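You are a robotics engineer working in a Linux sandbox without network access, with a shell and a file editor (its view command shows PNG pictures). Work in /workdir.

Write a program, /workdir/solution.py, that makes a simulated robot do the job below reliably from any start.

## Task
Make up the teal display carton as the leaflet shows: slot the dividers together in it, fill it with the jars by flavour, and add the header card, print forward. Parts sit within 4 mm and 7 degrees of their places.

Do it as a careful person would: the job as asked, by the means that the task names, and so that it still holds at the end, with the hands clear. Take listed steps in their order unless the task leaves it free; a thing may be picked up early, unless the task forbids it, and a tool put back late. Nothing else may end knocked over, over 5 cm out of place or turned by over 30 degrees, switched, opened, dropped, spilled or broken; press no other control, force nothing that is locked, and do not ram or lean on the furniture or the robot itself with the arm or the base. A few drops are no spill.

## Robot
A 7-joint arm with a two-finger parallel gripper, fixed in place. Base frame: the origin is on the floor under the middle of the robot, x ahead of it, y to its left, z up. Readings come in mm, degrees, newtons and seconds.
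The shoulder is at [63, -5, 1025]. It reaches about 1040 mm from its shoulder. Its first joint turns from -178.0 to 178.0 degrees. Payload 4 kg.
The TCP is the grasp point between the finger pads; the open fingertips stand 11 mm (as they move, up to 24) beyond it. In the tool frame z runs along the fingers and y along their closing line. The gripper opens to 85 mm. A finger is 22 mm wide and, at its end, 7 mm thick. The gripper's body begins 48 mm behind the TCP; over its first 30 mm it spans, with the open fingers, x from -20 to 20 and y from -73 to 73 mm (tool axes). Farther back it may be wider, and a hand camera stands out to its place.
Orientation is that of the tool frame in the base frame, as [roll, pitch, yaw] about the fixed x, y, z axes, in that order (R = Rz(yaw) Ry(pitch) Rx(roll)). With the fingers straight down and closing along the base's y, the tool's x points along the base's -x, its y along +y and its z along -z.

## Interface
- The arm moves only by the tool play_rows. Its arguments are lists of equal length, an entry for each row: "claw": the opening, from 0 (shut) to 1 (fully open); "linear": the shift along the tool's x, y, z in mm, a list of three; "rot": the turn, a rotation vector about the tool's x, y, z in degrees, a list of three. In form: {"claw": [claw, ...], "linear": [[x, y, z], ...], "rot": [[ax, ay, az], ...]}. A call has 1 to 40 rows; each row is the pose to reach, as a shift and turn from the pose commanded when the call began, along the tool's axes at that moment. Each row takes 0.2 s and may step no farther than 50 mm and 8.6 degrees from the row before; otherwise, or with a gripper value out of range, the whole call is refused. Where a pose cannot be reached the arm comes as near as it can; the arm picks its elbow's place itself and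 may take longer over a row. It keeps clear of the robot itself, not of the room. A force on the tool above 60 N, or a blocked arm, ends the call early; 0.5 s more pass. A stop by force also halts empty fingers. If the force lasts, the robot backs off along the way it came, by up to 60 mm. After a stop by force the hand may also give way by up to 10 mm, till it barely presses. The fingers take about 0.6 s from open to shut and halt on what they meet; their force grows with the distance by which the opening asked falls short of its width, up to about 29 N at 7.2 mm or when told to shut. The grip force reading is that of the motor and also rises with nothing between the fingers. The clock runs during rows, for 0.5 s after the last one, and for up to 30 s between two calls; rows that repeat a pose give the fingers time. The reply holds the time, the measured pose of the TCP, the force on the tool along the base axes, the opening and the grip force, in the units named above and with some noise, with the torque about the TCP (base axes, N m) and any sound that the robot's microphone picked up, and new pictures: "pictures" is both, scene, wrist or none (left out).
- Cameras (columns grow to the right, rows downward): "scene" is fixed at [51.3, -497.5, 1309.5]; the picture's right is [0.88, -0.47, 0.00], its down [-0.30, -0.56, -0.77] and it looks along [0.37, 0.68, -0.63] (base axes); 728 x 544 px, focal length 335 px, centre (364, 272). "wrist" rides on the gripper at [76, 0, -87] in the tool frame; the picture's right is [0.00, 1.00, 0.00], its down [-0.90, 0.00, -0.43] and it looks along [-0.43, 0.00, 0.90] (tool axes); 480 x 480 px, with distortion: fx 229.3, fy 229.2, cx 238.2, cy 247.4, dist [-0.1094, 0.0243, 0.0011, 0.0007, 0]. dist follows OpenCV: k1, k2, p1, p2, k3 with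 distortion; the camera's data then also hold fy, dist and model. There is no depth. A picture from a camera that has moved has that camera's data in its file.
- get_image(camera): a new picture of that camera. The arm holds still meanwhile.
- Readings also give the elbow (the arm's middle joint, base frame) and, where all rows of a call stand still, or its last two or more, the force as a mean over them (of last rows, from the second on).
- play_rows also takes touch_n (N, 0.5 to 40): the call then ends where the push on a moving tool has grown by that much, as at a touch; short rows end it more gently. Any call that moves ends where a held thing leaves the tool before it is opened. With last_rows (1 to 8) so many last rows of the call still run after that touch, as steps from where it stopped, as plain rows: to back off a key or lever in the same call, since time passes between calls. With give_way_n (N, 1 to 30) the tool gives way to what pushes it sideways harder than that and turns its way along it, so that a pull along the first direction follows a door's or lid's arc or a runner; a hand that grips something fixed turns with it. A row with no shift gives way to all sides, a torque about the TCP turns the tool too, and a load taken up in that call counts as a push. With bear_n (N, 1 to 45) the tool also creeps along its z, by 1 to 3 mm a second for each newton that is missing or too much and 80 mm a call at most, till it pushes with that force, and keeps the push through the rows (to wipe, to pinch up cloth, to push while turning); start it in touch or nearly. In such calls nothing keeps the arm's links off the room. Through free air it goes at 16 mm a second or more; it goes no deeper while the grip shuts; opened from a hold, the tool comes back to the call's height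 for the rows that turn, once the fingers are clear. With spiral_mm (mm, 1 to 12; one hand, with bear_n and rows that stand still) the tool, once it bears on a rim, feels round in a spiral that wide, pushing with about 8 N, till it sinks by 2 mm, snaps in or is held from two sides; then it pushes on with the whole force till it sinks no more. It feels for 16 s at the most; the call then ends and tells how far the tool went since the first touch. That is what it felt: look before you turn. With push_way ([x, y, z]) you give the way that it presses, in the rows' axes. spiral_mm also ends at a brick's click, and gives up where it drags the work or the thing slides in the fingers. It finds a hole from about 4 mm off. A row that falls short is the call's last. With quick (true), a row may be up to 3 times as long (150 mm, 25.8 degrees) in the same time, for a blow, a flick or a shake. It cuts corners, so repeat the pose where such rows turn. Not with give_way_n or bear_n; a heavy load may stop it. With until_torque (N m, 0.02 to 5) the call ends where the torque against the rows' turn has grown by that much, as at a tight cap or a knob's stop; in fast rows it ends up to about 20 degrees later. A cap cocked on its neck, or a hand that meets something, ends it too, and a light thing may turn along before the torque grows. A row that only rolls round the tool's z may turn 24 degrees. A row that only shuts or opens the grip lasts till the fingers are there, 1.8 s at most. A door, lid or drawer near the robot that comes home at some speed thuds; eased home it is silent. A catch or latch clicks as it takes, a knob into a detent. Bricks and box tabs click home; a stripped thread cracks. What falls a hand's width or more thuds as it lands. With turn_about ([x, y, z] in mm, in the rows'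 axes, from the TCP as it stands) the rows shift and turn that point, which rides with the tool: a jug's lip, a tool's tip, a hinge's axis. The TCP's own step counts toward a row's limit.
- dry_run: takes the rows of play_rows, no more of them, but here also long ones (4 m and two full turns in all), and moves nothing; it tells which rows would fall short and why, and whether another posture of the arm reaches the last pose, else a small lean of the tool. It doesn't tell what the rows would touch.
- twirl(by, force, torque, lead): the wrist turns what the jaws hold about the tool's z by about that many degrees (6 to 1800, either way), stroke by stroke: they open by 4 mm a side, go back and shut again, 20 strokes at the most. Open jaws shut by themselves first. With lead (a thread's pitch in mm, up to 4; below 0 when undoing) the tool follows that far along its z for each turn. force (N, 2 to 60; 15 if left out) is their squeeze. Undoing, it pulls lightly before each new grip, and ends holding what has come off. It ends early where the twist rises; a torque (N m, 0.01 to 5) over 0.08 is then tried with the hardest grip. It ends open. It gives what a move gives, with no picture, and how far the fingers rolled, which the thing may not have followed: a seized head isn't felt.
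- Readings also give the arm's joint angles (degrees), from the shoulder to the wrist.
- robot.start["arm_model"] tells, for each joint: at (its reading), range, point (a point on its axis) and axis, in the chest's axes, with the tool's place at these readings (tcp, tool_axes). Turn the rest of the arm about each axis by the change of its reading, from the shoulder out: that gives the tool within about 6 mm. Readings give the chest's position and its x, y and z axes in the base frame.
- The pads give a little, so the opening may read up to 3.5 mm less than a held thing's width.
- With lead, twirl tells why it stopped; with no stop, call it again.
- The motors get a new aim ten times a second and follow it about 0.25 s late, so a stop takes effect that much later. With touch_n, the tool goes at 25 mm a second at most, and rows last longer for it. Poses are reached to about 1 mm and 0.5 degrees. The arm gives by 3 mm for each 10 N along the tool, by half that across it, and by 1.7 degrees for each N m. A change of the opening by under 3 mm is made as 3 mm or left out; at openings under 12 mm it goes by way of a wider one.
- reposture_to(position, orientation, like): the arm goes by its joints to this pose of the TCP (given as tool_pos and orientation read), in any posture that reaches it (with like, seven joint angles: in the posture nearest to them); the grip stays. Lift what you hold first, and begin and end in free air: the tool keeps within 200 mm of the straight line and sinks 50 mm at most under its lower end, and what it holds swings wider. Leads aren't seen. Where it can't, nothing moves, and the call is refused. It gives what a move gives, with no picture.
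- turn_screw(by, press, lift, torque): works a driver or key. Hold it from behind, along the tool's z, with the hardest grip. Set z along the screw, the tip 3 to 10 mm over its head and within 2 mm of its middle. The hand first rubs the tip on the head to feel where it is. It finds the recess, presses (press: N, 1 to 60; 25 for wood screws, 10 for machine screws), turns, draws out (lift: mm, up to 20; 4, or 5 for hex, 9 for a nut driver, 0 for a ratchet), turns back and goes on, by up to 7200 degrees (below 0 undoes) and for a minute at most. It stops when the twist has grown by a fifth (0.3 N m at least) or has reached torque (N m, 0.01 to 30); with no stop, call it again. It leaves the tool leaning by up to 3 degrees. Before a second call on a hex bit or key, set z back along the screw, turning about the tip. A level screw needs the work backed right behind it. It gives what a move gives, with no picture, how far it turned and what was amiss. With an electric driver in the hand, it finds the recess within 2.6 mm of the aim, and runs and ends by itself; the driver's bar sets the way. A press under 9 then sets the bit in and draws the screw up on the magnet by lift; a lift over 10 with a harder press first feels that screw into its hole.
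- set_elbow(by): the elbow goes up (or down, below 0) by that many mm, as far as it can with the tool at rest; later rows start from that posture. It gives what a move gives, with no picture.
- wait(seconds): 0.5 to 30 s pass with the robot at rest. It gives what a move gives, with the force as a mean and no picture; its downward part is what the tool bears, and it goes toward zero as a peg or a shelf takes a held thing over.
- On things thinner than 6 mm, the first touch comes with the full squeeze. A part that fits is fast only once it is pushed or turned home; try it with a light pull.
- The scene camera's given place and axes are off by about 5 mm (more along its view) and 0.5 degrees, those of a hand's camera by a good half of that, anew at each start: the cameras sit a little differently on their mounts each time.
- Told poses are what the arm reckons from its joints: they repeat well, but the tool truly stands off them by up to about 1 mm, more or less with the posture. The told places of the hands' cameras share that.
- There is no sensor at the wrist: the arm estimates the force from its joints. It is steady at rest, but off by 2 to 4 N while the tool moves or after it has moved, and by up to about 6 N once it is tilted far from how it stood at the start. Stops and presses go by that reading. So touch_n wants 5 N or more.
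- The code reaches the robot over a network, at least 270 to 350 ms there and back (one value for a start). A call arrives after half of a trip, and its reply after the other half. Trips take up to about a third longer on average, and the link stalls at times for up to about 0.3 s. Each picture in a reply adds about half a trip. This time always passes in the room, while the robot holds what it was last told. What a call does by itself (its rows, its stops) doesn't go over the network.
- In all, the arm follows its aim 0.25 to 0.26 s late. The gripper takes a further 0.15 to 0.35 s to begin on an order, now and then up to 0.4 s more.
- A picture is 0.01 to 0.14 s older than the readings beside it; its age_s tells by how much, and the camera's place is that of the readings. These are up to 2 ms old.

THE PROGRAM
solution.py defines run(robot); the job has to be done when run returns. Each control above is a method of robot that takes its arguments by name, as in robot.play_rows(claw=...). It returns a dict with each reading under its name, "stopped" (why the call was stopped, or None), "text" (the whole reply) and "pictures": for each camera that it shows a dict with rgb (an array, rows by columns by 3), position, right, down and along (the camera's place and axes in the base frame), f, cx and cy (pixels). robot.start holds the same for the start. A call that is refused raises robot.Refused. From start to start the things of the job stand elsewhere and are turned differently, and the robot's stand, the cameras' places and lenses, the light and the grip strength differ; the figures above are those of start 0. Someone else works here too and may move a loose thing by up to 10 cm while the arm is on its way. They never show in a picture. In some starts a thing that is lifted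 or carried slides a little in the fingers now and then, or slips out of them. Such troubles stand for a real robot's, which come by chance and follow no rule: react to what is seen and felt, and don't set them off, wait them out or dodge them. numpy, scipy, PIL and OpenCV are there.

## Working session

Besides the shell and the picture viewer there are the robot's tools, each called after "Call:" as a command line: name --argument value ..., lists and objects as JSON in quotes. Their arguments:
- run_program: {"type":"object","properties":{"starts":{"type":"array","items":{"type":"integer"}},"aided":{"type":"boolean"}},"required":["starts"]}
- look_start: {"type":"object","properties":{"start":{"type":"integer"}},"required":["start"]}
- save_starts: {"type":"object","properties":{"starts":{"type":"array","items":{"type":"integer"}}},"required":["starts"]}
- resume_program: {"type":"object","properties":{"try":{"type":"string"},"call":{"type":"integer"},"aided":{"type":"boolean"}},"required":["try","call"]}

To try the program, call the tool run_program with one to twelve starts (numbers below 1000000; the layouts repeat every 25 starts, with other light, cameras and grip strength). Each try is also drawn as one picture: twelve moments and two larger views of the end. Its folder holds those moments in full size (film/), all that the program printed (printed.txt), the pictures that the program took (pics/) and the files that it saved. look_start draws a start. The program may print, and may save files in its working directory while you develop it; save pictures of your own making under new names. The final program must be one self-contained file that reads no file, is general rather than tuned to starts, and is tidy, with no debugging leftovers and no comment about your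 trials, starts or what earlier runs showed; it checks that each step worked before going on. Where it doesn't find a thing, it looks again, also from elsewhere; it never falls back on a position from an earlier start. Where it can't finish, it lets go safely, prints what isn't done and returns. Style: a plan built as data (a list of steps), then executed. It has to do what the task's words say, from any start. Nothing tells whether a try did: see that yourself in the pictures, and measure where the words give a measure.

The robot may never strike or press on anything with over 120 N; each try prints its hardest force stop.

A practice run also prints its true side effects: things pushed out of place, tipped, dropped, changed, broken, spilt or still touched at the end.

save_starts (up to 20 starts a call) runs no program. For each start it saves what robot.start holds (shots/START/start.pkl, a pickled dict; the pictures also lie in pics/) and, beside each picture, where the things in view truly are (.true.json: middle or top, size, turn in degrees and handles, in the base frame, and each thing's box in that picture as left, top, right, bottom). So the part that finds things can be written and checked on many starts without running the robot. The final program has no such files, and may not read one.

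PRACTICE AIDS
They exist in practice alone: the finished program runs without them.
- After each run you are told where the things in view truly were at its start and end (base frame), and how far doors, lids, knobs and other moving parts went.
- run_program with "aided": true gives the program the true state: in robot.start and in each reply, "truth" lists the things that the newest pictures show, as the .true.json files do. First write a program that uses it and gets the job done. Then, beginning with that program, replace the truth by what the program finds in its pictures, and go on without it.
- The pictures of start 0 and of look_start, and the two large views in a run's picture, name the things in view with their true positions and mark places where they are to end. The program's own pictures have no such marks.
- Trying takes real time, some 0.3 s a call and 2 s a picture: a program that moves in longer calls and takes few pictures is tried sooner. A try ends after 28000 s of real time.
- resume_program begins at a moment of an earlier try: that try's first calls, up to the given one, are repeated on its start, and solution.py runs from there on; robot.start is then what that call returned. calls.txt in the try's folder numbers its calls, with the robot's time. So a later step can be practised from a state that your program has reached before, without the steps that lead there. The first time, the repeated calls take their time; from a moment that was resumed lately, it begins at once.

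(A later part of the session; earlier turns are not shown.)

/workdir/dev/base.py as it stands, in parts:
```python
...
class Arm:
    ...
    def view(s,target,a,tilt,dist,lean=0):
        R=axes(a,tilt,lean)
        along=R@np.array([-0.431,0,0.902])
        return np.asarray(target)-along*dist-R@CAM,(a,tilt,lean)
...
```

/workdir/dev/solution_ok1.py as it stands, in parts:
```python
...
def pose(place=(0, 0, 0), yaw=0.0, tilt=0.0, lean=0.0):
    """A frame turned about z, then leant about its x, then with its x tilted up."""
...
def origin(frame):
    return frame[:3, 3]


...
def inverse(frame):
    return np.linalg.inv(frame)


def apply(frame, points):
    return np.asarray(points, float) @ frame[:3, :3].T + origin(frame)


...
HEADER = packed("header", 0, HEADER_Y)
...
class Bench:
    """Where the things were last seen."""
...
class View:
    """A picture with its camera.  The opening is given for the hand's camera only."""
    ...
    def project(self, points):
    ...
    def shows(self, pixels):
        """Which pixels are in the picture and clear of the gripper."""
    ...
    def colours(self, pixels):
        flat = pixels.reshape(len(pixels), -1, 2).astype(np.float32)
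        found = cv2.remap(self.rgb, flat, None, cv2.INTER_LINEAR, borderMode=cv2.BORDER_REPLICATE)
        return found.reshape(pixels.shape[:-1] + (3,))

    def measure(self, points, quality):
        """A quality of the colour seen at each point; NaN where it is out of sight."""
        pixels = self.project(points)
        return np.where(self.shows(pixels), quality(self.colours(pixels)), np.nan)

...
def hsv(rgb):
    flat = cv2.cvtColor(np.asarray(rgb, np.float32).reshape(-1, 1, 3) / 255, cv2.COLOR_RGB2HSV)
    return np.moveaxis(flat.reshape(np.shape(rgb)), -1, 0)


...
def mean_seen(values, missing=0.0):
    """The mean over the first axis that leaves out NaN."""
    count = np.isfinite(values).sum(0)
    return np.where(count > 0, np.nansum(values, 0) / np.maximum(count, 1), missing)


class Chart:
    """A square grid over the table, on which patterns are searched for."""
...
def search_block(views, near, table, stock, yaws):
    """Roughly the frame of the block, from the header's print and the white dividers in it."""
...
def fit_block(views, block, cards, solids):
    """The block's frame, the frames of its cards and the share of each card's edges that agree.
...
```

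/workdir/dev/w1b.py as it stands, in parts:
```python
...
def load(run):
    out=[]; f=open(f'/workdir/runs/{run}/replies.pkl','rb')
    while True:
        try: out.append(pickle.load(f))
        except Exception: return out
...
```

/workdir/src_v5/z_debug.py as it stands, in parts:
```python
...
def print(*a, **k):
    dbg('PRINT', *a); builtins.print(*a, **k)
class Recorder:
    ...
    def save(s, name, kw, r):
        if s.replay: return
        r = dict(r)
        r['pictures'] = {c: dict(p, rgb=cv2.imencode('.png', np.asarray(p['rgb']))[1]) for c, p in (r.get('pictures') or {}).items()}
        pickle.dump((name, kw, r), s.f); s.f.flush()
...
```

```bash
cd /workdir && ls runs/032_start401 runs/032_start401/pics | head -40; cat src/c_vision.py
```

```text
runs/032_start401:
calls.txt
film
film.png
pics
printed.txt
solution.py

runs/032_start401/pics:
000_scene.json
000_scene.png
000_wrist.json
000_wrist.png
001_wrist.json
001_wrist.png
002_scene.json
002_scene.png
005_wrist.json
005_wrist.png
006_wrist.json
006_wrist.png
008_wrist.json
008_wrist.png
009_wrist.json
009_wrist.png
011_wrist.json
011_wrist.png
012_wrist.json
012_wrist.png
014_wrist.json
014_wrist.png
015_wrist.json
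015_wrist.png
017_wrist.json
017_wrist.png
021_wrist.json
021_wrist.png
023_wrist.json
023_wrist.png
025_wrist.json
# ------------------------------------------------------------------- vision

class View:
    """A picture with its camera.  The opening is given for the hand's camera only."""

    def __init__(self, picture, opening=None, correction=np.eye(4)):
        self.rgb = np.asarray(picture["rgb"], np.float32)
        self.focal = np.array([picture["f"], picture.get("fy", picture["f"])])
        self.centre = np.array([picture["cx"], picture["cy"]])
        self.distortion = np.array(picture.get("dist", np.zeros(5)), float)
        self.told = pose(picture["position"])
        axes = np.column_stack([picture["right"], picture["down"], picture["along"]])
        self.told[:3, :3] = Rotation.from_matrix(axes).as_matrix()
        self.frame = self.told @ correction
        self.opening = opening

    @property
    def eye(self):
        return origin(self.frame)

    def project(self, points):
        local = (points - self.eye) @ self.frame[:3, :3]
        x, y = (np.clip(local[..., k] / np.maximum(local[..., 2], 1e-3), -4, 4) for k in (0, 1))
        k1, k2, p1, p2, k3 = self.distortion
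        r = x * x + y * y
        gain = 1 + r * (k1 + r * (k2 + r * k3))
        bent = [x * gain + 2 * p1 * x * y + p2 * (r + 2 * x * x), y * gain + 2 * p2 * x * y + p1 * (r + 2 * y * y)]
        return np.stack(bent, -1) * self.focal + self.centre

    def shows(self, pixels):
        """Which pixels are in the picture and clear of the gripper."""
        rows, columns = self.rgb.shape[:2]
        inside = ((pixels > 5) & (pixels < (columns - 6, rows - 6))).all(-1)
        if self.opening is None:
            return inside
        x, y = np.moveaxis((pixels - self.centre) / self.focal, -1, 0)
        off_finger = np.maximum(np.abs(np.abs(x) - (self.opening / 2 + 4) / 122) - 0.11, 0)
        return inside & (y < np.minimum(0.06 + 1.5 * off_finger, 0.2 + 0.3 * off_finger))

    def colours(self, pixels):
        flat = pixels.reshape(len(pixels), -1, 2).astype(np.float32)
        found = cv2.remap(self.rgb, flat, None, cv2.INTER_LINEAR, borderMode=cv2.BORDER_REPLICATE)
        return found.reshape(pixels.shape[:-1] + (3,))

    def measure(self, points, quality):
        """A quality of the colour seen at each point; NaN where it is out of sight."""
        pixels = self.project(points)
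        return np.where(self.shows(pixels), quality(self.colours(pixels)), np.nan)

    def hidden(self, points, solids, margin=0.0):
        rays = points[:, None] + unit(self.eye - points)[:, None] * np.arange(3, 200, 2.5)[:, None]
        covered = np.zeros(len(points), bool)
        for solid in solids:
            covered |= solid.distance(rays).min(1) < margin
        return covered


def ramp(value, low, high):
    return np.clip((value - low) / (high - low), 0, 1)


def hsv(rgb):
    flat = cv2.cvtColor(np.asarray(rgb, np.float32).reshape(-1, 1, 3) / 255, cv2.COLOR_RGB2HSV)
    return np.moveaxis(flat.reshape(np.shape(rgb)), -1, 0)


def teal(rgb):
    hue, saturation, value = hsv(rgb)
    return ramp(np.abs(hue - 180), 30, 20) * ramp(saturation, 0.2, 0.4) * ramp(value, 0.03, 0.08)


def yellow(rgb):
    hue, saturation, value = hsv(rgb)
    return ramp(np.abs(hue - 64), 20, 13) * ramp(saturation, 0.35, 0.55) * ramp(value, 0.1, 0.2)


def white(rgb):
    _, saturation, value = hsv(rgb)
    return ramp(saturation, 0.3, 0.15) * ramp(value, 0.2, 0.4)


def mean_seen(values, missing=0.0):
    """The mean over the first axis that leaves out NaN."""
    count = np.isfinite(values).sum(0)
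    return np.where(count > 0, np.nansum(values, 0) / np.maximum(count, 1), missing)


class Chart:
    """A square grid over the table, on which patterns are searched for."""

    def __init__(self, middle, span, step):
        ticks = np.arange(-span, span + step, step)
        self.step = step
        self.points = np.stack(np.meshgrid(middle[0] + ticks, middle[1] + ticks, [0.0], indexing="ij"), -1)[:, :, 0]

    def layer(self, views, quality, height, shift=0.0):
        return np.array([view.measure(self.points + Z * height + shift, quality) for view in views], np.float32)

    def shifted(self, layer, offset):
        shift = np.float32([[1, 0, -offset[1] / self.step], [0, 1, -offset[0] / self.step]])
        return cv2.warpAffine(layer, shift, layer.shape[::-1])

    def search(self, probes, yaws):
        """The best score, place and yaw for probes given as (layer, points, weight)."""
        best = (-np.inf, None, None)
        probes = [(np.float32(layer * weight / len(points)), points) for layer, points, weight in probes]
        for yaw in yaws:
            right, back = heading(yaw), heading(yaw + 90)
            score = sum(self.shifted(layer, x * right + y * back) for layer, points in probes for x, y in points)
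            if score.max() > best[0]:
                best = (score.max(), self.points[np.unravel_index(score.argmax(), score.shape)], yaw)
        return best


# How red, green and blue change when an edge is crossed in its outward direction.
DARKER, LIGHTER, LESS_RED, LESS_TEAL = (-0.33, -0.33, -0.33), (0.33, 0.33, 0.33), (-1, 0, 0), (0, -0.4, -0.6)
OFF_TEAL, OFF_WHITE, OFF_YELLOW = (0.8, -0.2, -0.2), (0.8, 0.0, -0.8), (0.0, -0.3, 0.8)


def edge(start, end, outward, change, count):
    """Samples of a straight edge, as rows of point, half stretch, outward direction and change of colour."""
    start, run = np.array(start, float), np.subtract(end, start)
    points = start + (np.arange(count)[:, None] + 0.5) / count * run
    stretch = unit(run) * min(3.0, 0.4 * np.linalg.norm(run) / count)
    return np.hstack([points, np.tile(np.concatenate([stretch, outward, change]), (count, 1))])


def peak(slope, offsets, reach):
    """Where each row of slopes peaks within reach, and how high."""
    rows = np.arange(len(slope))
    top = np.where(np.abs(offsets) <= reach, slope, -np.inf).argmax(1)
    before, at, after = (slope[rows, top + k] for k in (-1, 0, 1))
    shift = np.clip(0.5 * (before - after) / np.minimum(before - 2 * at + after, -1e-6), -1, 1)
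    return offsets[top] + shift * (offsets[1] - offsets[0]), np.where((at >= before) & (at >= after), at, 0)


class Trace:
    """The places where a view shows the sampled edges of a thing, within reach pixels of where they should be."""

    def __init__(self, view, frame, edges, reach):
        points = apply(frame, edges[:, :3])
        pixels = view.project(points)
        along = view.project(points + edges[:, 3:6] @ frame[:3, :3].T) - pixels
        outward = view.project(points + edges[:, 6:9] @ frame[:3, :3].T) - pixels
        normals = unit(along[:, ::-1] * (1, -1))
        normals *= np.sign((normals * outward).sum(1, keepdims=True))
        offsets = np.arange(-reach - 2, reach + 2.1, 0.25)
        grid = (pixels[:, None, None] + offsets[:, None, None] * normals[:, None, None]
                + np.linspace(-1, 1, 5)[:, None] * along[:, None, None])
        profiles = (view.colours(grid).mean(2) * edges[:, None, 9:]).sum(-1)
        found, strength = peak(4 * gaussian_filter1d(profiles, 2.0, order=1), offsets, reach)
        shown = view.shows(pixels)
        good = shown & (strength > 4)
        self.view, self.expected = view, shown.sum()
        self.points, self.normals = edges[good, :3], normals[good]
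        self.pixels = (pixels + found[:, None] * normals)[good]

    def misses(self, frame):
        return ((self.view.project(apply(frame, self.points)) - self.pixels) * self.normals).sum(1)


def fit_edges(sights, place, spread, reaches):
    """Fits parameters, which start at zero, so that edges lie where the views show them.

    A sight is a view with edge samples; place(parameters) gives a frame for each.
    Returns the parameters and, for each sight, how many samples agree and how many should.
    """
    values = np.zeros(len(spread))
    for reach in reaches:
        traces = [Trace(view, frame, edges, reach) for (view, edges), frame in zip(sights, place(values))]

        def misses(trial):
            found = np.concatenate([trace.misses(frame) for trace, frame in zip(traces, place(trial))])
            soft = reach / 5
            return np.concatenate([np.sign(found) * soft * np.sqrt(np.log1p((found / soft) ** 2)), trial / spread])

        values = least_squares(misses, values, x_scale=spread, max_nfev=25).x
    agreed = [(np.abs(trace.misses(frame)) < 0.9).sum() for trace, frame in zip(traces, place(values))]
    return values, np.array(agreed), np.array([trace.expected for trace in traces])


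@dataclass(order=True)
class Fit:
    """A frame found in pictures, and the share of the thing's edges that agree with it."""
    share: float
    frame: np.ndarray = field(default=None, compare=False)


def in_sight(view, frame, edges, solids, margin=0.0):
    """The edge samples that no solid hides; the first is kept so that there always is one."""
    keep = ~view.hidden(apply(frame, edges[:, :3]), solids, margin)
    keep[0] = True
    return edges[keep]


def spot_carton(view):
    """Roughly where a view shows a teal patch of the carton's size within the arm's reach."""
    chart = Chart((0, 0), 1150, 10)
    patch = mean_seen(chart.layer([view], teal, TABLE + CARTON[2] / 2))
    distance = np.linalg.norm(chart.points, axis=-1)
    inside = list(itertools.product((-60, -30, 0, 30, 60), repeat=2))
    around = 190 * heading(np.arange(0, 360, 20))[:, :2]
    score, place, _ = chart.search([(patch * (distance > 200) * (distance < 1000), inside, 1), (patch, around, -1)], [0])
    return place if score > 0.3 else None


def search_carton(view, near, table):
    """The carton's frame, up to quarter turns, from its outline."""
    chart = Chart(near, 270, 3)
    rim, foot = (chart.layer([view], teal, height)[0] for height in (table + CARTON[2], table))

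    def square(half):
        return [p for s in (-half, half) for t in np.linspace(-85, 85, 7) for p in ((s, t), (t, s))]

    probes = [(np.nan_to_num(rim - 0.4), square(89), 1), (np.nan_to_num(0.4 - np.fmin(rim, foot)), square(97), 1)]
    score, place, yaw = chart.search(probes, np.arange(0, 90, 2))
    return pose(place + Z * table, yaw) if score > 0.3 else None


def carton_edges(eye):
    """The edges of the carton's rim, for an eye given in the carton's frame."""
    (wide, deep), top = np.array(CARTON[:2]) / 2, CARTON[2]
    found = []
    for s in (-1, 1):
        found.append(edge((s * wide, 4 - deep, top), (s * wide, deep - 4, top), s * X,
                          OFF_TEAL if s * eye[0] < wide else DARKER, 24))
        found.append(edge((4 - wide, s * deep, top), (wide - 4, s * deep, top), s * Y,
                          OFF_TEAL if s * eye[1] < deep else DARKER, 24))
        slot = HEADER_Y + s * SLOT / 2
        found.append(edge((-76, slot, top), (76, slot, top), -s * Y, DARKER, 12))
        for k in (-1, 0, 1):
            x, y = k * CELL, GRID_Y + k * CELL
            found.append(edge((s * INSIDE, y - 22, top), (s * INSIDE, y + 22, top), -s * X, DARKER, 3))
            found.append(edge((x - 22, GRID_Y + s * INSIDE, top), (x + 22, GRID_Y + s * INSIDE, top), -s * Y, DARKER, 3))
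        for row, side in itertools.product((-1, 1), repeat=2):
            y = GRID_Y + (row * CELL + side * SLOT) / 2
            found.append(edge((s * (INSIDE + 1.5), y, top), (s * (INSIDE + 5), y, top), -side * Y, LESS_TEAL, 2))
    return np.vstack(found)


def carton_sight(view, carton, solids=()):
    return view, in_sight(view, carton, carton_edges(apply(inverse(carton), view.eye)), solids, 3.0)


def fit_carton(view, carton, solids, reaches=(8, 4, 2), rise=0.01):
    """The share of the carton's edges that agree with a view, and its frame refined in that view."""
    def place(v):
        return [carton @ pose(v[:3], v[3])]

    spread = np.array([reaches[0], reaches[0], rise, reaches[0] / 2])
    values, agreed, expected = fit_edges([carton_sight(view, carton, solids)], place, spread, reaches)
    dbg('fit_carton', values, agreed, expected)  #dbg
    return Fit(agreed[0] / max(expected[0], 16), place(values)[0])


def face_carton(views, carton):
    """The quarter turn of a frame that puts the header's slot at the back, and by how much it stands out."""
    scores = []
    for quarter in range(4):
        frame, dips = carton @ pose(yaw=90 * quarter), []
        lines = apply(frame, [[(x, y, CARTON[2]) for y in np.arange(80, 92.1, 0.5)] for x in np.arange(-72, 73, 6)])
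        for view in views:
            light = view.measure(lines, lambda rgb: rgb[..., 1] + 5)
            light = light[np.isfinite(light).all(1)]
            walls = np.minimum(light[:, :9].max(1), light[:, 16:22].max(1))
            dips.extend(1 - light[:, 9:16].min(1) / walls)
        scores.append(np.median(dips) if len(dips) > 5 else 0.0)
    return carton @ pose(yaw=90 * int(np.argmax(scores))), np.diff(np.sort(scores))[-1]


def calibrate(views, carton):
    """How the hand's camera truly sits on its mount, and the carton's frame, from views of the empty carton."""
    def place(v):
        for view in views:
            view.frame = view.told @ twist(v[4:7], v[7:])
        return [carton @ pose(v[:3], v[3])] * len(views)

    sights = [carton_sight(view, carton) for view in views]
    values, agreed, expected = fit_edges(sights, place, np.array([10, 10, 5, 5, 4, 4, 6, 0.5, 0.5, 0.5]), (9, 5, 3, 2))
    return twist(values[4:7], values[7:]), place(values)[0], agreed / np.maximum(expected, 40)


def search_block(views, near, table, stock, yaws):
    """Roughly the frame of the block, from the header's print and the white dividers in it."""
    chart = Chart(near, 520, 5)

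    def common(quality, height):
        """Where views agree on a colour; a card that one of them shows edge on is but a thin line."""
        layers = np.nan_to_num([chart.layer(views, quality, table + height, shift) for shift in 2.2 * heading(np.arange(0, 360, 72))])
        best, second = np.sort(layers.max(0), 0)[:-3:-1]
        return best * (0.3 + 0.7 * second)

    def along(kind, places, back=0.0):
        return [origin(card.seat)[:2] + (x, back) for card in stock if card.kind == kind for x in places]

    face, ends = (-70, -45, -15, 15, 45, 70), (-95, 95)
    print_, band, strips = common(yellow, 108), common(teal, 126), common(white, 52)
    probes = [(print_, along("header", face, -4), 1.5), (print_, along("header", ends), -0.5),
              (band, along("header", face, -5), 1.0), (band, along("header", ends), -0.5),
              (strips, along("white", face), 1.0), (strips, along("white", ends), -0.5),
              (strips, along("brown", face), -0.5)]
    score, place, yaw = chart.search([probe for probe in probes if probe[1]], yaws)
    return pose(place + Z * table, yaw) if score > 0.7 else None


def card_edges(kind, eye):
    """The top and the ends of an upright card, for an eye given in the card's frame."""
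    length, thick, top = CARDS[kind]
    front = np.sign(eye[1]) or 1.0
    found = []
    for s in (-1, 1):
        found.append(edge((6 - length / 2, s * thick / 2, top), (length / 2 - 6, s * thick / 2, top), s * Y, DARKER, 14))
        x, y = s * length / 2, thick / 2 * (front if s * eye[0] < length / 2 else -front)
        if abs(eye[1]) < 0.12 * (eye[2] - top):
            continue
        if kind == "header":
            found.append(edge((x, y, 20), (x, y, 105), s * X, OFF_YELLOW, 8))
            found.append(edge((x, y, 115), (x, y, top - 5), s * X, OFF_TEAL, 4))
        else:
            found.append(edge((x, y, 15), (x, y, top - 5), s * X, OFF_WHITE if kind == "white" else LIGHTER, 5))
    return np.vstack(found)


def fit_card(view, card, solids=()):
    """How well a view shows the top edge of an upright card, and how that edge is shifted sideways and turned."""
    length, thick, top = card.size
    change = DARKER if card.size == CARDS["header"] else LESS_RED
    edges = np.vstack([edge((10 - length / 2, s * thick / 2, top), (length / 2 - 10, s * thick / 2, top),
                            s * Y, change, 50) for s in (-1, 1)])
    (shift, turn), agreed, expected = fit_edges([(view, in_sight(view, card.frame, edges, solids))],
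                                                lambda v: [card.frame @ pose(Y * v[0], v[1])], np.array([2.0, 0.5]), (4, 2))
    dbg('fit_card', shift, turn, agreed, expected)  #dbg
    return Fit(agreed[0] / max(expected[0], 16), pose(Y * shift, turn))


def print_shown(view, header):
    """Whether a view shows the yellow print on the front of the header."""
    points = apply(header, [(x, -1.5, z) for x in range(-70, 71, 10) for z in (92, 98, 104)])
    return mean_seen(view.measure(points, yellow)) > 0.3


def search_lean(view, block, seat):
    """The header's frame in the block, leant so that the white top edge and the teal band under it are met."""
    def score(trial):
        def seen(quality, y, z):
            points = apply(block @ trial, [(x, y, z) for x in range(-70, 71, 5)])
            return mean_seen(view.measure(points, quality))
        return seen(white, 0, top) + seen(teal, -1.5, top - 5) - seen(teal, 4, top)

    top = CARDS["header"][2]
    if not view.shows(view.project(apply(block @ upright(seat), [(0, -16, top), (0, 16, top)]))).all():
        return seat
    return max((leaning(upright(seat), lean) for lean in np.arange(-6, 6.1, 0.25)), key=score)


def fit_block(views, block, cards, solids):
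    """The block's frame, the frames of its cards and the share of each card's edges that agree.

    Each card may slide along its slot and lean in it.
    """
    starts = [search_lean(views[0], block, card.seat) if card.kind == "header" else upright(card.seat) for card in cards]

    def seats(v):
        return [leaning(seat @ pose(X * slide), lean) for seat, (slide, lean) in zip(starts, v[3:].reshape(-1, 2))]

    def base(v):
        return block @ pose((v[0], v[1], 0), v[2])

    bodies = [Solid(block @ seat, card.size) for card, seat in zip(cards, starts)]
    sights = [(view, in_sight(view, body.frame, card_edges(card.kind, apply(inverse(body.frame), view.eye)),
                              [other for other in bodies if other is not body] + list(solids), 1.0))
              for view in views for card, body in zip(cards, bodies)]
    spread = np.array([4, 4, 3] + [v for card in cards for v in ((2.0, 3.0) if card.kind == "header" else (0.7, 0.6))])
    values, agreed, expected = fit_edges(sights, lambda v: [base(v) @ seat for seat in seats(v)] * len(views),
                                         spread, (5, 3, 2))
    agreed, expected = (count.reshape(len(views), -1).sum(0) for count in (agreed, expected))
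    return base(values), seats(values), agreed / np.maximum(expected, 8)


def flavour_of(hue):
    flavour = min(LID_HUES, key=lambda name: abs(LID_HUES[name] - hue))
    return flavour if abs(LID_HUES[flavour] - hue) < 30 else None


def colour_cast(hues):
    """By how much the light shifts the hues of the lids."""
    misses = np.subtract.outer(hues, list(LID_HUES.values()))
    return min(range(-10, 11), key=lambda cast: np.minimum(np.abs(misses - cast).min(1), 8).sum() + abs(cast) / 20)


def search_lids(views, near, span, height):
    """Round, evenly coloured lids at a height, as (score, place, hue, saturation), the clearest first."""
    chart = Chart(near, span, 2)
    spokes = heading(np.arange(0, 360, 11.25))
    disc = cv2.getStructuringElement(cv2.MORPH_ELLIPSE, (19, 19)).astype(np.float32)
    disc /= disc.sum()
    scores, colours = [], []
    for view in views:
        pixels = view.project(chart.points + Z * height)
        flat = cv2.GaussianBlur(view.colours(pixels), (0, 0), 0.7)
        dx, dy = np.gradient(flat, axis=(0, 1))
        steep = np.sqrt((dx * dx + dy * dy).sum(-1))
        ring = 0
        for spoke in spokes[:len(spokes) // 2]:
            across = ((dx * spoke[0] + dy * spoke[1]) ** 2).sum(-1) / (steep ** 2 + 25)
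            ring = ring + sum(chart.shifted(np.float32(across), s * spoke * LID_RADIUS) for s in (-1, 1))
        rough = cv2.filter2D(np.float32(steep ** 2 / (steep ** 2 + 50)), -1, disc)
        whole = cv2.blur(np.float32(view.shows(pixels)), (25, 25)) > 0.85
        scores.append(np.where(whole, ring / len(spokes) - rough, np.nan))
        colours.append(np.where(whole[..., None], cv2.filter2D(flat, -1, disc), np.nan))
    slack = [np.where(np.isfinite(one), maximum_filter(np.nan_to_num(one), 3), np.nan) for one in scores]
    score, colour = mean_seen(np.array(slack)) + 0.05 * mean_seen(np.array(scores)), mean_seen(np.array(colours))
    peaks = np.argwhere((score == maximum_filter(score, 31)) & (score > 0.3))
    lids = [(score[i, j], chart.points[i, j] + Z * height, *hsv(colour[i, j])[:2]) for i, j in peaks if colour[i, j].max() > 50]
    return sorted(lids, key=lambda lid: -lid[0])


def fit_lid(view, middle):
    """The middle of a lid's top refined in one view, and the share of its rim that agrees."""
    def rim(v):
        return view.project(middle + (v[0], v[1], 0) + heading(np.arange(0, 360, 6.0)) * (LID_RADIUS + v[2]))

    values = np.zeros(3)
    for reach in (5, 3, 2):
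        pixels = rim(values)
        normals = unit(rim(values + Z) - pixels)
        offsets = np.arange(-reach - 3, reach + 2.1, 0.25)
        grid = (pixels[:, None, None] + offsets[:, None, None] * normals[:, None, None]
                + np.linspace(-1.5, 1.5, 4)[:, None] * (normals[:, ::-1] * (1, -1))[:, None, None])
        profiles = view.colours(grid).mean(2)
        unlike = np.linalg.norm(profiles - profiles[:, :6].mean(1, keepdims=True), axis=-1)
        found, strength = peak(4 * gaussian_filter1d(70 * np.tanh(unlike / 70), 2.0, order=1), offsets, reach)
        shown = view.shows(pixels)
        good, seen = shown & (strength > 5), pixels + found[:, None] * normals

        def misses(trial):
            return np.concatenate([((rim(trial) - seen) * normals).sum(1)[good], trial / (10, 10, 0.3)])

        values = least_squares(misses, values, loss="soft_l1", f_scale=0.5).x
    return middle + (values[0], values[1], 0), (np.abs(misses(values)[:-3]) < 1.3).sum() / max(shown.sum(), 25)


def shades(rgb, hue):
    """How pale each pixel is, and how strongly it has a hue."""
    seen, saturation, value = hsv(rgb)
    unlike_white = (rgb[..., :2].max(-1) - rgb[..., ::2].min(-1)) / (255 * value + 1)
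    tint = saturation * ramp(np.abs(seen - hue), 7 + hue / 6, hue / 7)
    return np.dstack([ramp(unlike_white, 0.5, 0) * ramp(value, 0.12, 0.35), tint * ramp(value, 0.1, 0.25)])


def jar_edges():
    """Samples of the edges of a jar whose x axis is turned to the eye.

    The rows hold a point (from the jar's middle), the way that it faces, the way across the edge,
    and how the two shades fall that way.
    """
    pale, tint, half = np.array([1.0, 0.0]), np.array([0.0, 1.5]), JAR[2] / 2
    front, rows = heading(np.linspace(-65, 65, 7)), []
    for z, across in ((12.5, -Z), (27, Z), (68, -Z)):
        rows += [(LID_RADIUS * out + Z * (z - half), out, across, fall) for out in front for fall in (tint, -pale)]
    for z, fall in ((6, pale), (20, tint), (34, pale), (47, pale), (60, pale), (73, tint), (79, tint)):
        rows += [(LID_RADIUS * out + Z * (z - half), X, out, fall) for out in (Y, -Y)]
    for end, fall, radius in ((-Z, pale, LID_RADIUS - 1), (Z, tint, LID_RADIUS)):
        rows += [(half * end - radius * out, 2 * end, 0.7 * (end - out), fall) for out in front]
        rows += [(half * end + radius * out, 0.7 * out - end, end, fall) for out in front]
    return map(np.array, zip(*rows))


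class JarSearch:
    """Finds a jar in any attitude by its white and coloured bands."""

    def __init__(self, views, hue):
        self.views = views
        self.shades = [shades(cv2.GaussianBlur(view.rgb, (0, 0), 0.7), hue) for view in views]
        self.points, self.normals, self.across, self.falls = jar_edges()

    def places(self, near, span, table, solids):
        """The free places around which the views show most of both white and the colour."""
        places = np.vstack([Chart(near, span, 8).points.reshape(-1, 3) + Z * (table + z) for z in range(25, 120, 10)])
        mixed = []
        for view, shade in zip(self.views, self.shades):
            pixels = view.project(places)
            column, row = np.int32(pixels.clip(0, np.subtract(shade.shape[1::-1], 1))).T
            borders = cv2.blur(ramp(-(shade - cv2.blur(shade, (9, 9))).prod(-1), 0, 0.02), (35, 35))
            mixed.append(np.where(view.shows(pixels), np.minimum(borders[row, column], 0.2), np.nan))
        score = np.nansum(mixed, 0) / (np.isfinite(mixed).sum(0) + 1)
        return places[np.argsort(-score * (room_at(places, solids) > 15))[:2000]]

    def likeness(self, middles, axes, reach):
        """How clearly the views show the edges of jars, from samples so far to either side of them."""
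        total = count = 0
        for view, shade in zip(self.views, self.shades):
            sight = unit(view.eye - middles)
            side = unit(np.cross(axes, sight))
            bases = np.stack([np.cross(side, axes), side, axes], 1)
            pixels = [view.project(middles[:, None] + (self.points + s * reach * self.across) @ bases) for s in (-1, 1)]
            inner, outer = (cv2.remap(shade, np.float32(one), None, cv2.INTER_LINEAR) for one in pixels)
            facing = np.maximum(np.einsum("nij,nj->ni", bases, sight) @ self.normals.T, 0) * view.shows(pixels[0])
            total += (facing * np.tanh(3 * ((inner - outer) * self.falls).sum(-1))).sum(1)
            count += facing.sum(1)
        return total / (count + 15)

    def best(self, near, span, table, solids):
        """The best match clear of the solids, found by mutation and selection."""
        def score(reach):
            return self.likeness(middles, axes, reach) * (room_at(middles, solids) > 15) * (middles[:, 2] > table + 20)

        random = np.random.default_rng(len(self.views))
        middles, axes = random.choice(self.places(near, span, table, solids), 20000), unit(random.normal(size=(20000, 3)))
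        for spread, reach, kept in np.geomspace((7, 7, 400), (0.4, 2.5, 10), 15):
            chosen = np.resize(np.argsort(-score(reach))[:int(kept)], 2000)
            middles = middles[chosen] + random.normal(0, spread, (2000, 3))
            axes = unit(axes[chosen] + random.normal(0, spread / 30, (2000, 3)))
            middles[-200:] += 12 * axes[-200:]      # end for end, the bands look much the same
            axes[-200:] *= -1
        share, middle, axis = max(zip(score(2.5), middles, axes), key=lambda found: found[0])
        return Fit(share, pose(middle, bearing(-axis), np.degrees(np.arccos(axis[2]))) @ pose(-Z * JAR[2] / 2))
```

```bash
cd /workdir && ls dev; cat runs/032_start401/pics/014_wrist.json; head -30 runs/032_start401/calls.txt | cut -c1-140; python3 - <<'E'
from PIL import Image
import glob
fs=sorted(glob.glob('runs/032_start401/pics/*_wrist.png'))[8:14]
print(fs)
im=Image.new('RGB',(1440,960))
for k,f in enumerate(fs): im.paste(Image.open(f),(480*(k%3),480*(k//3)))
im.save('/tmp/m.png')
E
```

```text
a.txt
b.txt
base.py
e1.py
e2.py
e3.py
ed.py
exp1.py
exp2.py
exp3.py
exp4.py
exp5.py
exp6.py
exp7.py
exp8.py
exp9.py
g1.py
g2.py
hues.py
k1.py
layouts.png
leafs.py
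lib.py
log.sh
m.png
m2.png
mont.py
ov0.png
ov1.png
ov2.png
ov3.png
ov4.png
overview.py
p1.py
p2.py
p3.py
p4.py
plot.py
rec.py
replay.py
solution_ok1.py
strays.pkl
sum.sh
t1.py
t2.py
t3.out
t3.py
t4.py
t5.py
t6.py
t7.py
t8.py
t9.py
u1.py
u2.py
u3.py
u4.py
u5.py
u6.py
v.py
w1.py
w1b.py
w2.py
w3.py
x1.py
{"position": [472.1, -145.6, 1204.2], "right": [-0.3333, -0.9428, 0.0027], "down": [-0.9305, 0.3285, -0.1625], "along": [0.1523, -0.0567, -0.9867], "f": 229.3, "cx": 238.2, "cy": 247.4, "fy": 229.2, "dist": [-0.1094, 0.0243, 0.0011, 0.0007, 0], "model": "radial", "age_s": 0.098}1 0.2 s get_image
2 0.7 s get_image
3 9.0 s reposture_to
4 11.6 s play_rows
5 16.1 s play_rows
6 18.8 s play_rows
7 22.4 s play_rows
8 26.0 s play_rows
9 28.6 s play_rows
10 32.7 s play_rows
11 36.0 s play_rows
12 39.2 s play_rows
13 43.3 s play_rows
14 48.0 s reposture_to
15 50.7 s play_rows
16 57.1 s play_rows
17 67.8 s play_rows
18 74.9 s play_rows
19 82.9 s play_rows
20 91.7 s play_rows
21 100.5 s play_rows
22 103.6 s play_rows
23 106.9 s play_rows
24 112.3 s play_rows
25 118.4 s play_rows
26 125.6 s play_rows
27 132.9 s play_rows
28 140.6 s play_rows
29 149.3 s play_rows
30 157.5 s play_rows
['runs/032_start401/pics/014_wrist.png', 'runs/032_start401/pics/015_wrist.png', 'runs/032_start401/pics/017_wrist.png', 'runs/032_start401/pics/021_wrist.png', 'runs/032_start401/pics/023_wrist.png', 'runs/032_start401/pics/025_wrist.png']
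```

View /tmp/m.png

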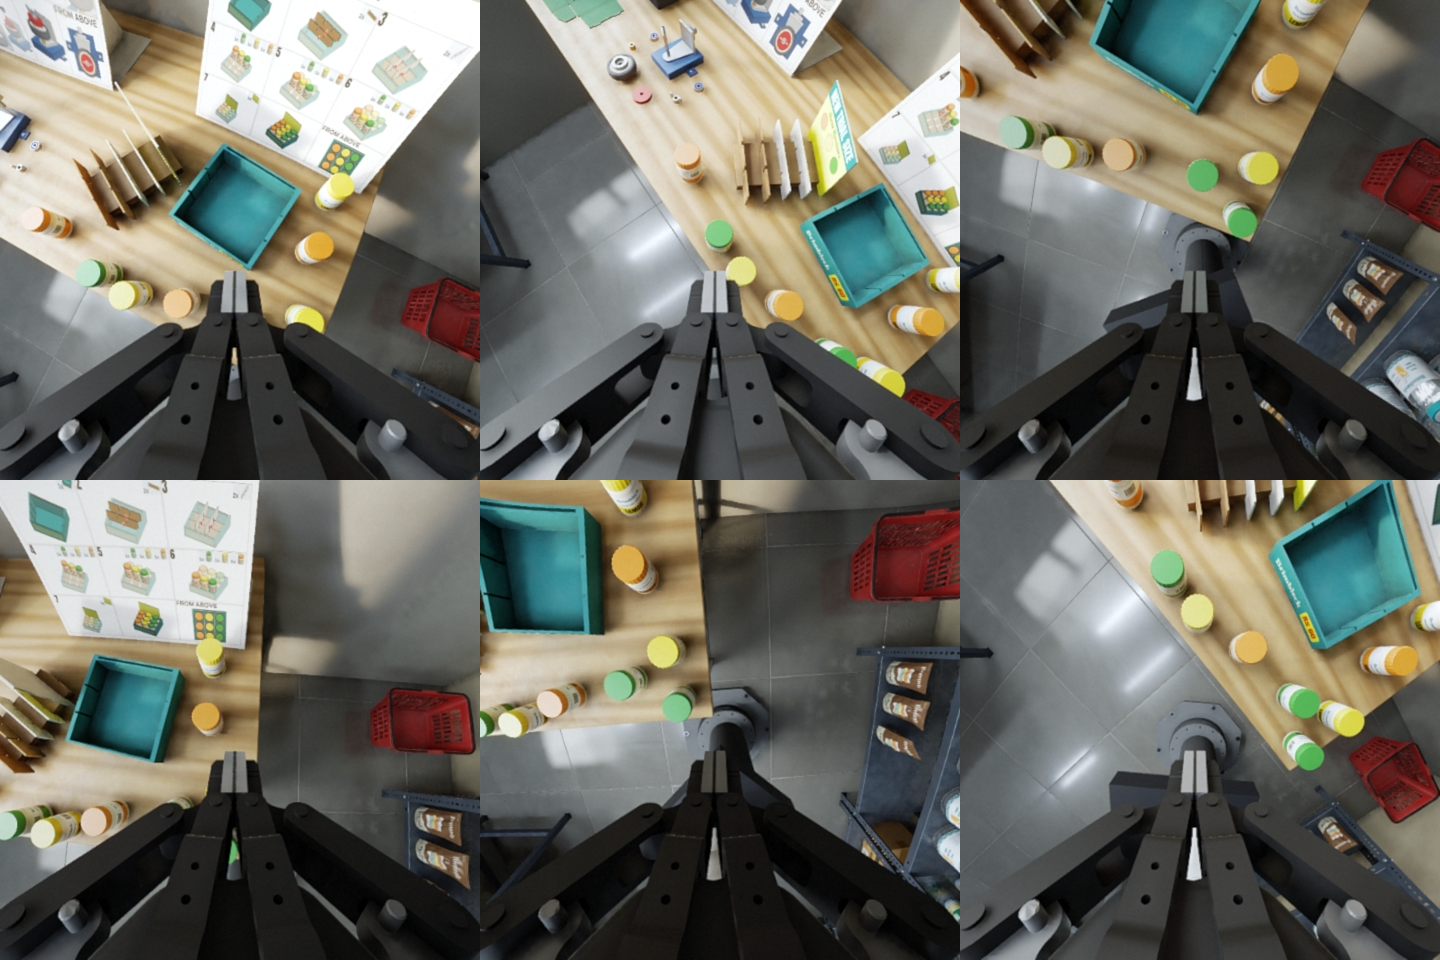

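```bash
cd /workdir && cat dev/lib.py dev/replay.py dev/ed.py | head -120; cat > dev/pv.py <<'E'
import json,glob,sys,numpy as np,cv2
from PIL import Image
src=''.join(open(f).read() for f in sorted(glob.glob('/workdir/src/[a-z]_*.py')))
exec(compile(src,'src','exec'))
def pview(f,op=0.0):
    p=json.load(open(f[:-4]+'.json')); p['rgb']=np.array(Image.open(f).convert('RGB')); return View(p,op)
def wrists(run): return sorted(glob.glob(f'/workdir/runs/{run}/pics/*_wrist.png'),key=lambda f:int(f.split('/')[-1].split('_')[0]))
E
cat > /tmp/a.py <<'E'
exec(open('/workdir/dev/pv.py').read())
_LOG[0]=sys.stdout
fs=wrists('032_start401')[8:17]; V=[pview(f) for f in fs]
b=Bench(); near=np.array([620,-198,740.])
old=Chart.search
def s(self,*a):
    r=old(self,*a); builtins.print('search',r); return r
Chart.search=s
true=pose((768,-7,740),-166)
for n in range(3,10):
    g=search_block(V[:n],near,740,b.stock,np.arange(0,360,3))
    for guess in (g,true):
      if guess is not None:
        nf=sorted(V[:n], key=lambda view: np.linalg.norm(view.eye - origin(guess)))
        bl,_,ag=fit_block(nf,guess,b.stock,[]); dbg(n,guess,bl,ag)
E
python3 /tmp/a.py
```

```text
import glob,pickle,json,time,sys
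for f in sorted(glob.glob('/workdir/src/[a-z]_*.py')): exec(compile(open(f).read(),f,'exec'))
np.set_printoptions(suppress=True,precision=2,linewidth=220)
def truth(s):
    t=json.load(open(f'/workdir/shots/{s%25}/pics/000_scene.true.json'))['things']
    carton=pose(t[0]['centre'][:2]+[740],t[0]['yaw']); block=pose(t[2]['centre'][:2]+[740],t[2]['yaw'])
    return carton,block,[(x['name'].split()[0],np.array(x['centre'][:2]+[824.])) for x in t if 'jar' in x['name']]
def diff(a,b):
    d=inverse(a)@b; return np.r_[origin(d),yaw_of(d)]
def pk(f):
    d=pickle.load(open(f,'rb')); return View(d['pictures']['wrist'],d['last']['opening'])
from lib import *
import lib, rec
class Done(BaseException): pass
class Replay:
    class Refused(Exception): pass
    def __init__(s,run,stop=10**9):
        s.R=rec.load(run); s.start=rec.dec(s.R[0][2]); s.n=0; s.stop=stop
    def __getattr__(s,name):
        def call(**kw):
            if s.n>=s.stop or s.n+1>=len(s.R): raise Done
            s.n+=1
            if s.R[s.n][0]!=name: print('DIVERGED at',s.n,name,s.R[s.n][0]); raise Done
            return rec.dec(s.R[s.n][2])
        return call
def upto(run,n,own=True,log=False):
    """the Packer of the run's own program, just before call n+1"""
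    d=(glob.glob(f'/workdir/runs/{run}') or glob.glob(f'/workdir/runs/{run}*'))[0]
    import types
    m=types.ModuleType('sol'); sys.modules['sol']=m
    exec(compile(open(d+'/solution.py' if own else '/workdir/solution.py').read(),'sol','exec'),m.__dict__)
    box=[]; old=m.Packer.__init__
    def init(s,r): box.append(s); old(s,r)
    m.Packer.__init__=init
    if log: m._LOG[0]=sys.stdout
    try: m.run(Replay(run,n))
    except Done: pass
    return box[0]
def overlay(view,solids,box=None,sc=3,pts=()):
    x0,y0,x1,y1=box or (0,0,view.rgb.shape[1],view.rgb.shape[0])
    im=cv2.resize(view.rgb[y0:y1,x0:x1,::-1].astype(np.uint8),None,fx=sc,fy=sc,interpolation=cv2.INTER_CUBIC)
    def dot(P,c):
        for p in (view.project(P)-(x0,y0)+0.5)*sc-0.5:
            if 0<=p[0]<im.shape[1]-1 and 0<=p[1]<im.shape[0]-1: im[int(round(p[1])),int(round(p[0]))]=c
    for s in solids:
        w,d,h=s.size
        P=np.vstack([heading(np.arange(0,360,2.))*w/2+Z*z for z in (0,h)]) if s.rounding else box_points((-w/2,-d/2,0),(w/2,d/2,h),0.7)
        dot(apply(s.frame,P),(255,0,255))
    for P in pts: dot(P,(0,255,255))
    return im
def save(*ims,cols=9):
    h=max(t.shape[0] for t in ims); w=max(t.shape[1] for t in ims); cols=min(cols,len(ims)); M=np.zeros((h*-(-len(ims)//cols),w*cols,3),np.uint8)
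    for k,t in enumerate(ims): M[k//cols*h:k//cols*h+t.shape[0],k%cols*w:k%cols*w+t.shape[1]]=t
    cv2.imwrite('/workdir/dev/m.png',M)
def sub(f,a,b,n=1):
    import glob
    f=glob.glob(f'/workdir/src/{f}_*.py')[0]
    s=open(f).read(); assert s.count(a)>=1,(f,a)
    if n==1: assert s.count(a)==1,(f,a,s.count(a))
    open(f,'w').write(s.replace(a,b))
def between(f,a,b,new):
    import glob
    f=glob.glob(f'/workdir/src/{f}_*.py')[0]
    s=open(f).read(); i=s.index(a); j=s.index(b,i+1) if b else len(s)
    open(f,'w').write(s[:i]+new+s[j:])
search (np.float32(1.1939871), array([525., -88.,   0.]), np.int64(216))
3 <525.0 -88.0 740.0|-144.0 -0.0 0.0> <523.7 -92.9 740.0|-143.5 -0.0 0.0> [0.13 0.03 0.04 0.32 0.08]
3 <768.0 -7.0 740.0|-166.0 -0.0 0.0> <767.8 -3.1 740.0|-165.7 -0.0 0.0> [0.54 0.58 0.74 0.74 0.68]
search (np.float32(1.2752271), array([525., -88.,   0.]), np.int64(216))
4 <525.0 -88.0 740.0|-144.0 -0.0 0.0> <525.2 -91.6 740.0|-143.8 -0.0 0.0> [0.13 0.02 0.03 0.2 0.09]
4 <768.0 -7.0 740.0|-166.0 -0.0 0.0> <768.4 -3.2 740.0|-165.6 -0.0 0.0> [0.52 0.53 0.65 0.69 0.66]
search (np.float32(1.3134072), array([570., -58.,   0.]), np.int64(45))
5 <570.0 -58.0 740.0|45.0 -0.0 0.0> <573.9 -59.1 740.0|41.6 -0.0 0.0> [0.05 0.16 0.11 0.03 0.21]
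5 <768.0 -7.0 740.0|-166.0 -0.0 0.0> <768.4 -3.2 740.0|-165.6 -0.0 0.0> [0.52 0.53 0.65 0.69 0.66]
search (np.float32(1.6827058), array([ 605., -128.,    0.]), np.int64(45))
6 <605.0 -128.0 740.0|45.0 -0.0 0.0> <607.3 -126.8 740.0|46.5 -0.0 0.0> [0.02 0.03 0.01 0.2 0.1]
6 <768.0 -7.0 740.0|-166.0 -0.0 0.0> <767.9 -3.3 740.0|-165.6 -0.0 0.0> [0.54 0.52 0.66 0.69 0.65]
search (np.float32(1.745867), array([ 605., -128.,    0.]), np.int64(45))
7 <605.0 -128.0 740.0|45.0 -0.0 0.0> <604.7 -130.1 740.0|45.9 -0.0 0.0> [0.05 0.04 0.01 0.21 0.07]
7 <768.0 -7.0 740.0|-166.0 -0.0 0.0> <768.0 -3.5 740.0|-165.5 -0.0 0.0> [0.49 0.48 0.64 0.67 0.67]
search (np.float32(1.745867), array([ 605., -128.,    0.]), np.int64(45))
8 <605.0 -128.0 740.0|45.0 -0.0 0.0> <605.1 -130.5 740.0|45.5 -0.0 0.0> [0.05 0.04 0.01 0.18 0.07]
8 <768.0 -7.0 740.0|-166.0 -0.0 0.0> <768.1 -3.6 740.0|-165.5 -0.0 0.0> [0.46 0.52 0.67 0.69 0.57]
search (np.float32(1.7656168), array([ 605., -133.,    0.]), np.int64(42))
9 <605.0 -133.0 740.0|42.0 -0.0 0.0> <603.0 -138.7 740.0|41.6 -0.0 0.0> [0.04 0.02 0.01 0.21 0.1]
9 <768.0 -7.0 740.0|-166.0 -0.0 0.0> <768.3 -3.8 740.0|-165.4 -0.0 0.0> [0.45 0.5 0.58 0.68 0.51]
```

```bash
cd /workdir && cat > /tmp/a.py <<'E'
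exec(open('/workdir/dev/pv.py').read())
fs=wrists('032_start404')
print(len(fs))
carton=pose((631,-166,740),137); H=carton@HEADER.seat
sel=[]
for f in fs[-115:]:
    v=pview(f); pts=apply(H,[(x,-1.5,z) for x in range(-70,71,10) for z in (92,98,104)])
    px=v.project(pts); ok=v.shows(px)
    if ok.sum()>20:
        c=v.colours(px)[ok]; e=apply(inverse(H),v.eye)
        sel.append(f); builtins.print(f[-14:],e.round(),np.median(c,0),np.array(hsv(np.median(c,0))).round(2),mean_seen(v.measure(pts,yellow)).round(2))
        if len(sel)>22: break
E
python3 /tmp/a.py
```

```text
246
/471_wrist.png [-29. 198. 246.] [250.51 223.95 198.85] [29.15  0.21  0.98] 0.07
/482_wrist.png [142. -15. 460.] [35.12 64.33 62.18] [175.57   0.45   0.25] 0.0
/483_wrist.png [ 293. -183.  460.] [168.88 138.53  86.88] [37.8   0.49  0.66] 0.0
/484_wrist.png [174.  24. 437.] [23.55 46.6  44.56] [174.69   0.49   0.18] 0.0
/485_wrist.png [ 97. 144. 460.] [109.38  94.57  57.22] [42.96  0.48  0.43] 0.11
/486_wrist.png [145. 202. 440.] [136.64 105.62  63.58] [34.53  0.53  0.54] 0.2
/487_wrist.png [-36. 195. 248.] [253.63 226.74 201.89] [28.82  0.2   0.99] 0.08
/498_wrist.png [142. -15. 460.] [33.65 64.3  63.17] [177.8    0.48   0.25] 0.0
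/499_wrist.png [ 293. -183.  460.] [177.53 145.16  92.76] [37.09  0.48  0.7 ] 0.0
/500_wrist.png [174.  24. 438.] [29.06 50.97 49.74] [176.64   0.43   0.2 ] 0.0
/501_wrist.png [ 98. 145. 460.] [112.6   91.46  52.94] [38.74  0.53  0.44] 0.12
/502_wrist.png [144. 202. 440.] [154.19 123.01  58.92] [40.36  0.62  0.6 ] 0.2
/503_wrist.png [-40. 195. 249.] [250.71 224.74 201.22] [28.51  0.2   0.98] 0.07
/515_wrist.png [-29. 198. 246.] [252.22 226.2  200.5 ] [29.81  0.21  0.99] 0.06
/526_wrist.png [-29. 199. 246.] [246.7  220.93 195.25] [29.95  0.21  0.97] 0.1
/538_wrist.png [-30. 197. 246.] [254.02 229.88 201.44] [32.45  0.21  1.  ] 0.08
/549_wrist.png [-30. 198. 246.] [254.23 236.43 209.05] [36.35  0.18  1.  ] 0.08
/561_wrist.png [-28. 198. 245.] [254.22 226.22 199.09] [29.52  0.22  1.  ] 0.07
/572_wrist.png [-30. 198. 246.] [246.63 221.39 195.08] [30.63  0.21  0.97] 0.08
/585_wrist.png [142. -15. 460.] [27.76 58.24 57.89] [179.3    0.52   0.23] 0.0
/586_wrist.png [ 293. -183.  460.] [182.93 151.88  94.93] [38.83  0.48  0.72] 0.0
/587_wrist.png [174.  24. 437.] [29.32 55.96 53.2 ] [173.78   0.48   0.22] 0.0
/588_wrist.png [ 97. 145. 460.] [108.9   91.89  53.12] [41.7   0.51  0.43] 0.1
```

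View /workdir/runs/032_start404/film.png

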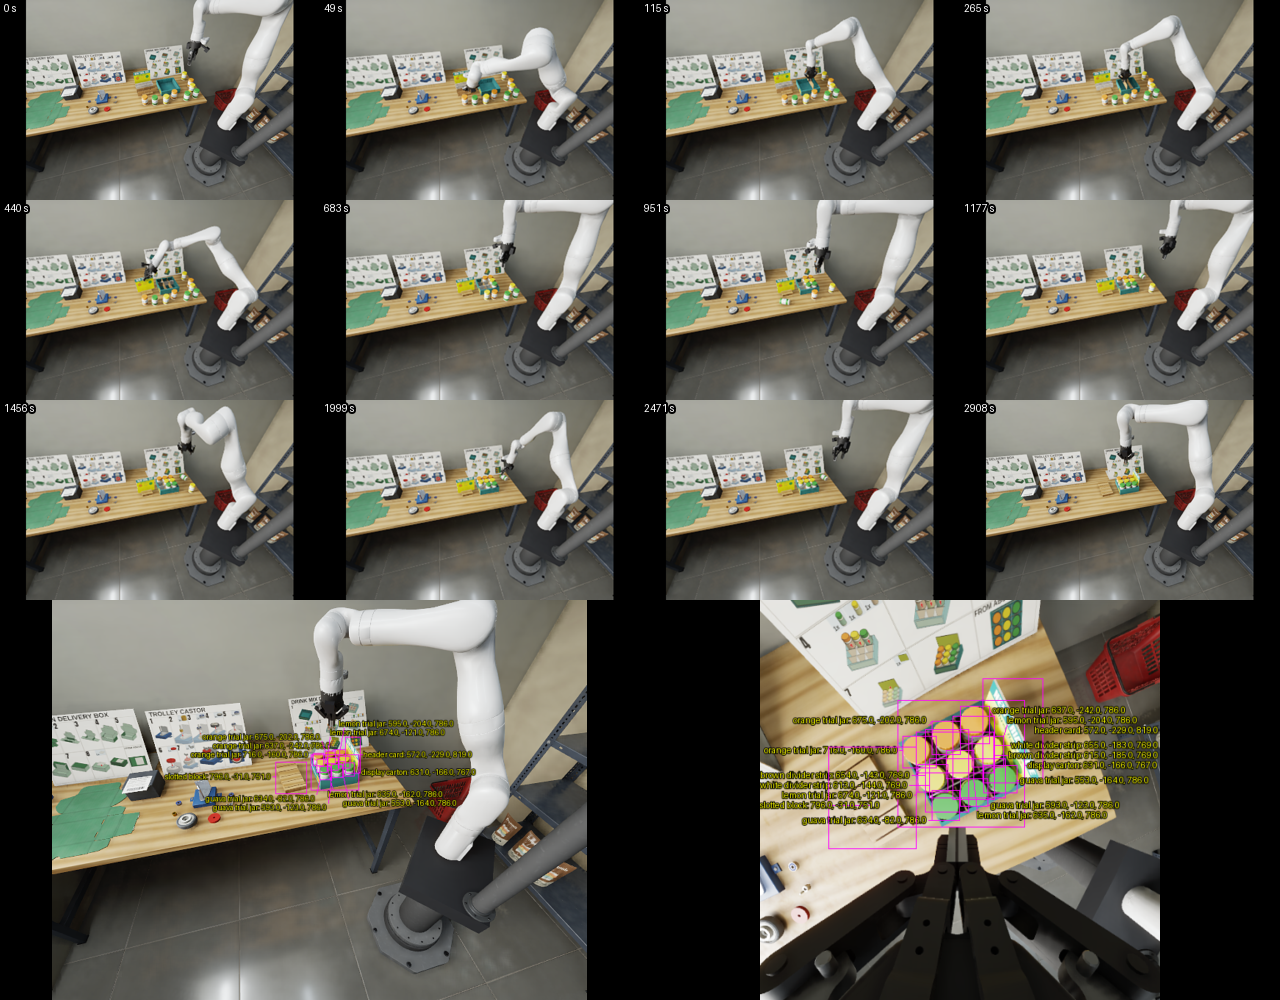

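```bash
cd /workdir && cat > /tmp/a.py <<'E'
exec(open('/workdir/dev/pv.py').read())
fs=wrists('032_start404')
carton=pose((631,-166,740),137); H=carton@HEADER.seat
ims=[]
for f in fs[-58:-44]:
    v=pview(f); pts=apply(H,[(x,-1.5,z) for x in range(-70,71,10) for z in (92,98,104)])
    px=v.project(pts); ok=v.shows(px); e=apply(inverse(H),v.eye)
    if ok.sum()>10:
        c=v.colours(px)[ok]
        builtins.print(f[-14:],e.round(),np.median(c,0),np.array(hsv(np.median(c,0))).round(2),mean_seen(v.measure(pts,yellow)).round(2))
        if e[2]<400: ims.append(f)
im=Image.new('RGB',(1440,660))
for k,f in enumerate(ims[:6]): im.paste(Image.open(f).crop((0,0,480,330)),(480*(k%3),330*(k//3)))
im.save('/tmp/m.png'); builtins.print([f[-14:] for f in ims[:6]])
E
python3 /tmp/a.py
```

```text
/700_wrist.png [-30. 197. 246.] [246.01 219.6  195.17] [28.84  0.21  0.96] 0.07
/713_wrist.png [-123.  133.  227.] [244.58 224.92 198.94] [34.15  0.19  0.96] 0.12
/716_wrist.png [  19. -109.  284.] [154.44 125.87  78.41] [37.45  0.49  0.61] 0.0
/719_wrist.png [  19. -109.  267.] [157.72 125.49  76.41] [36.22  0.52  0.62] 0.0
/720_wrist.png [  2. -86. 329.] [117.99  90.71  54.38] [34.27  0.54  0.46] 0.0
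/721_wrist.png [   7. -105.  328.] [154.29 124.95  81.57] [35.79  0.47  0.61] 0.0
/722_wrist.png [  98. -292.  349.] [200.   166.61 108.62] [38.07  0.46  0.78] 0.0
/728_wrist.png [-48.   0. 324.] [233.99 224.45 208.11] [37.87  0.11  0.92] 0.0
/730_wrist.png [-49.  -4. 301.] [74.36 71.88 60.43] [49.28  0.19  0.29] 0.0
/733_wrist.png [-67.   1. 286.] [245.11 236.   217.55] [40.16  0.11  0.96] 0.0
/741_wrist.png [-49.   1. 328.] [235.28 228.31 203.07] [47.02  0.14  0.92] 0.0
/742_wrist.png [ -1. -86. 329.] [246.97 244.67 185.2 ] [57.76  0.25  0.97] 0.0
['/700_wrist.png', '/713_wrist.png', '/716_wrist.png', '/719_wrist.png', '/720_wrist.png', '/721_wrist.png']
```

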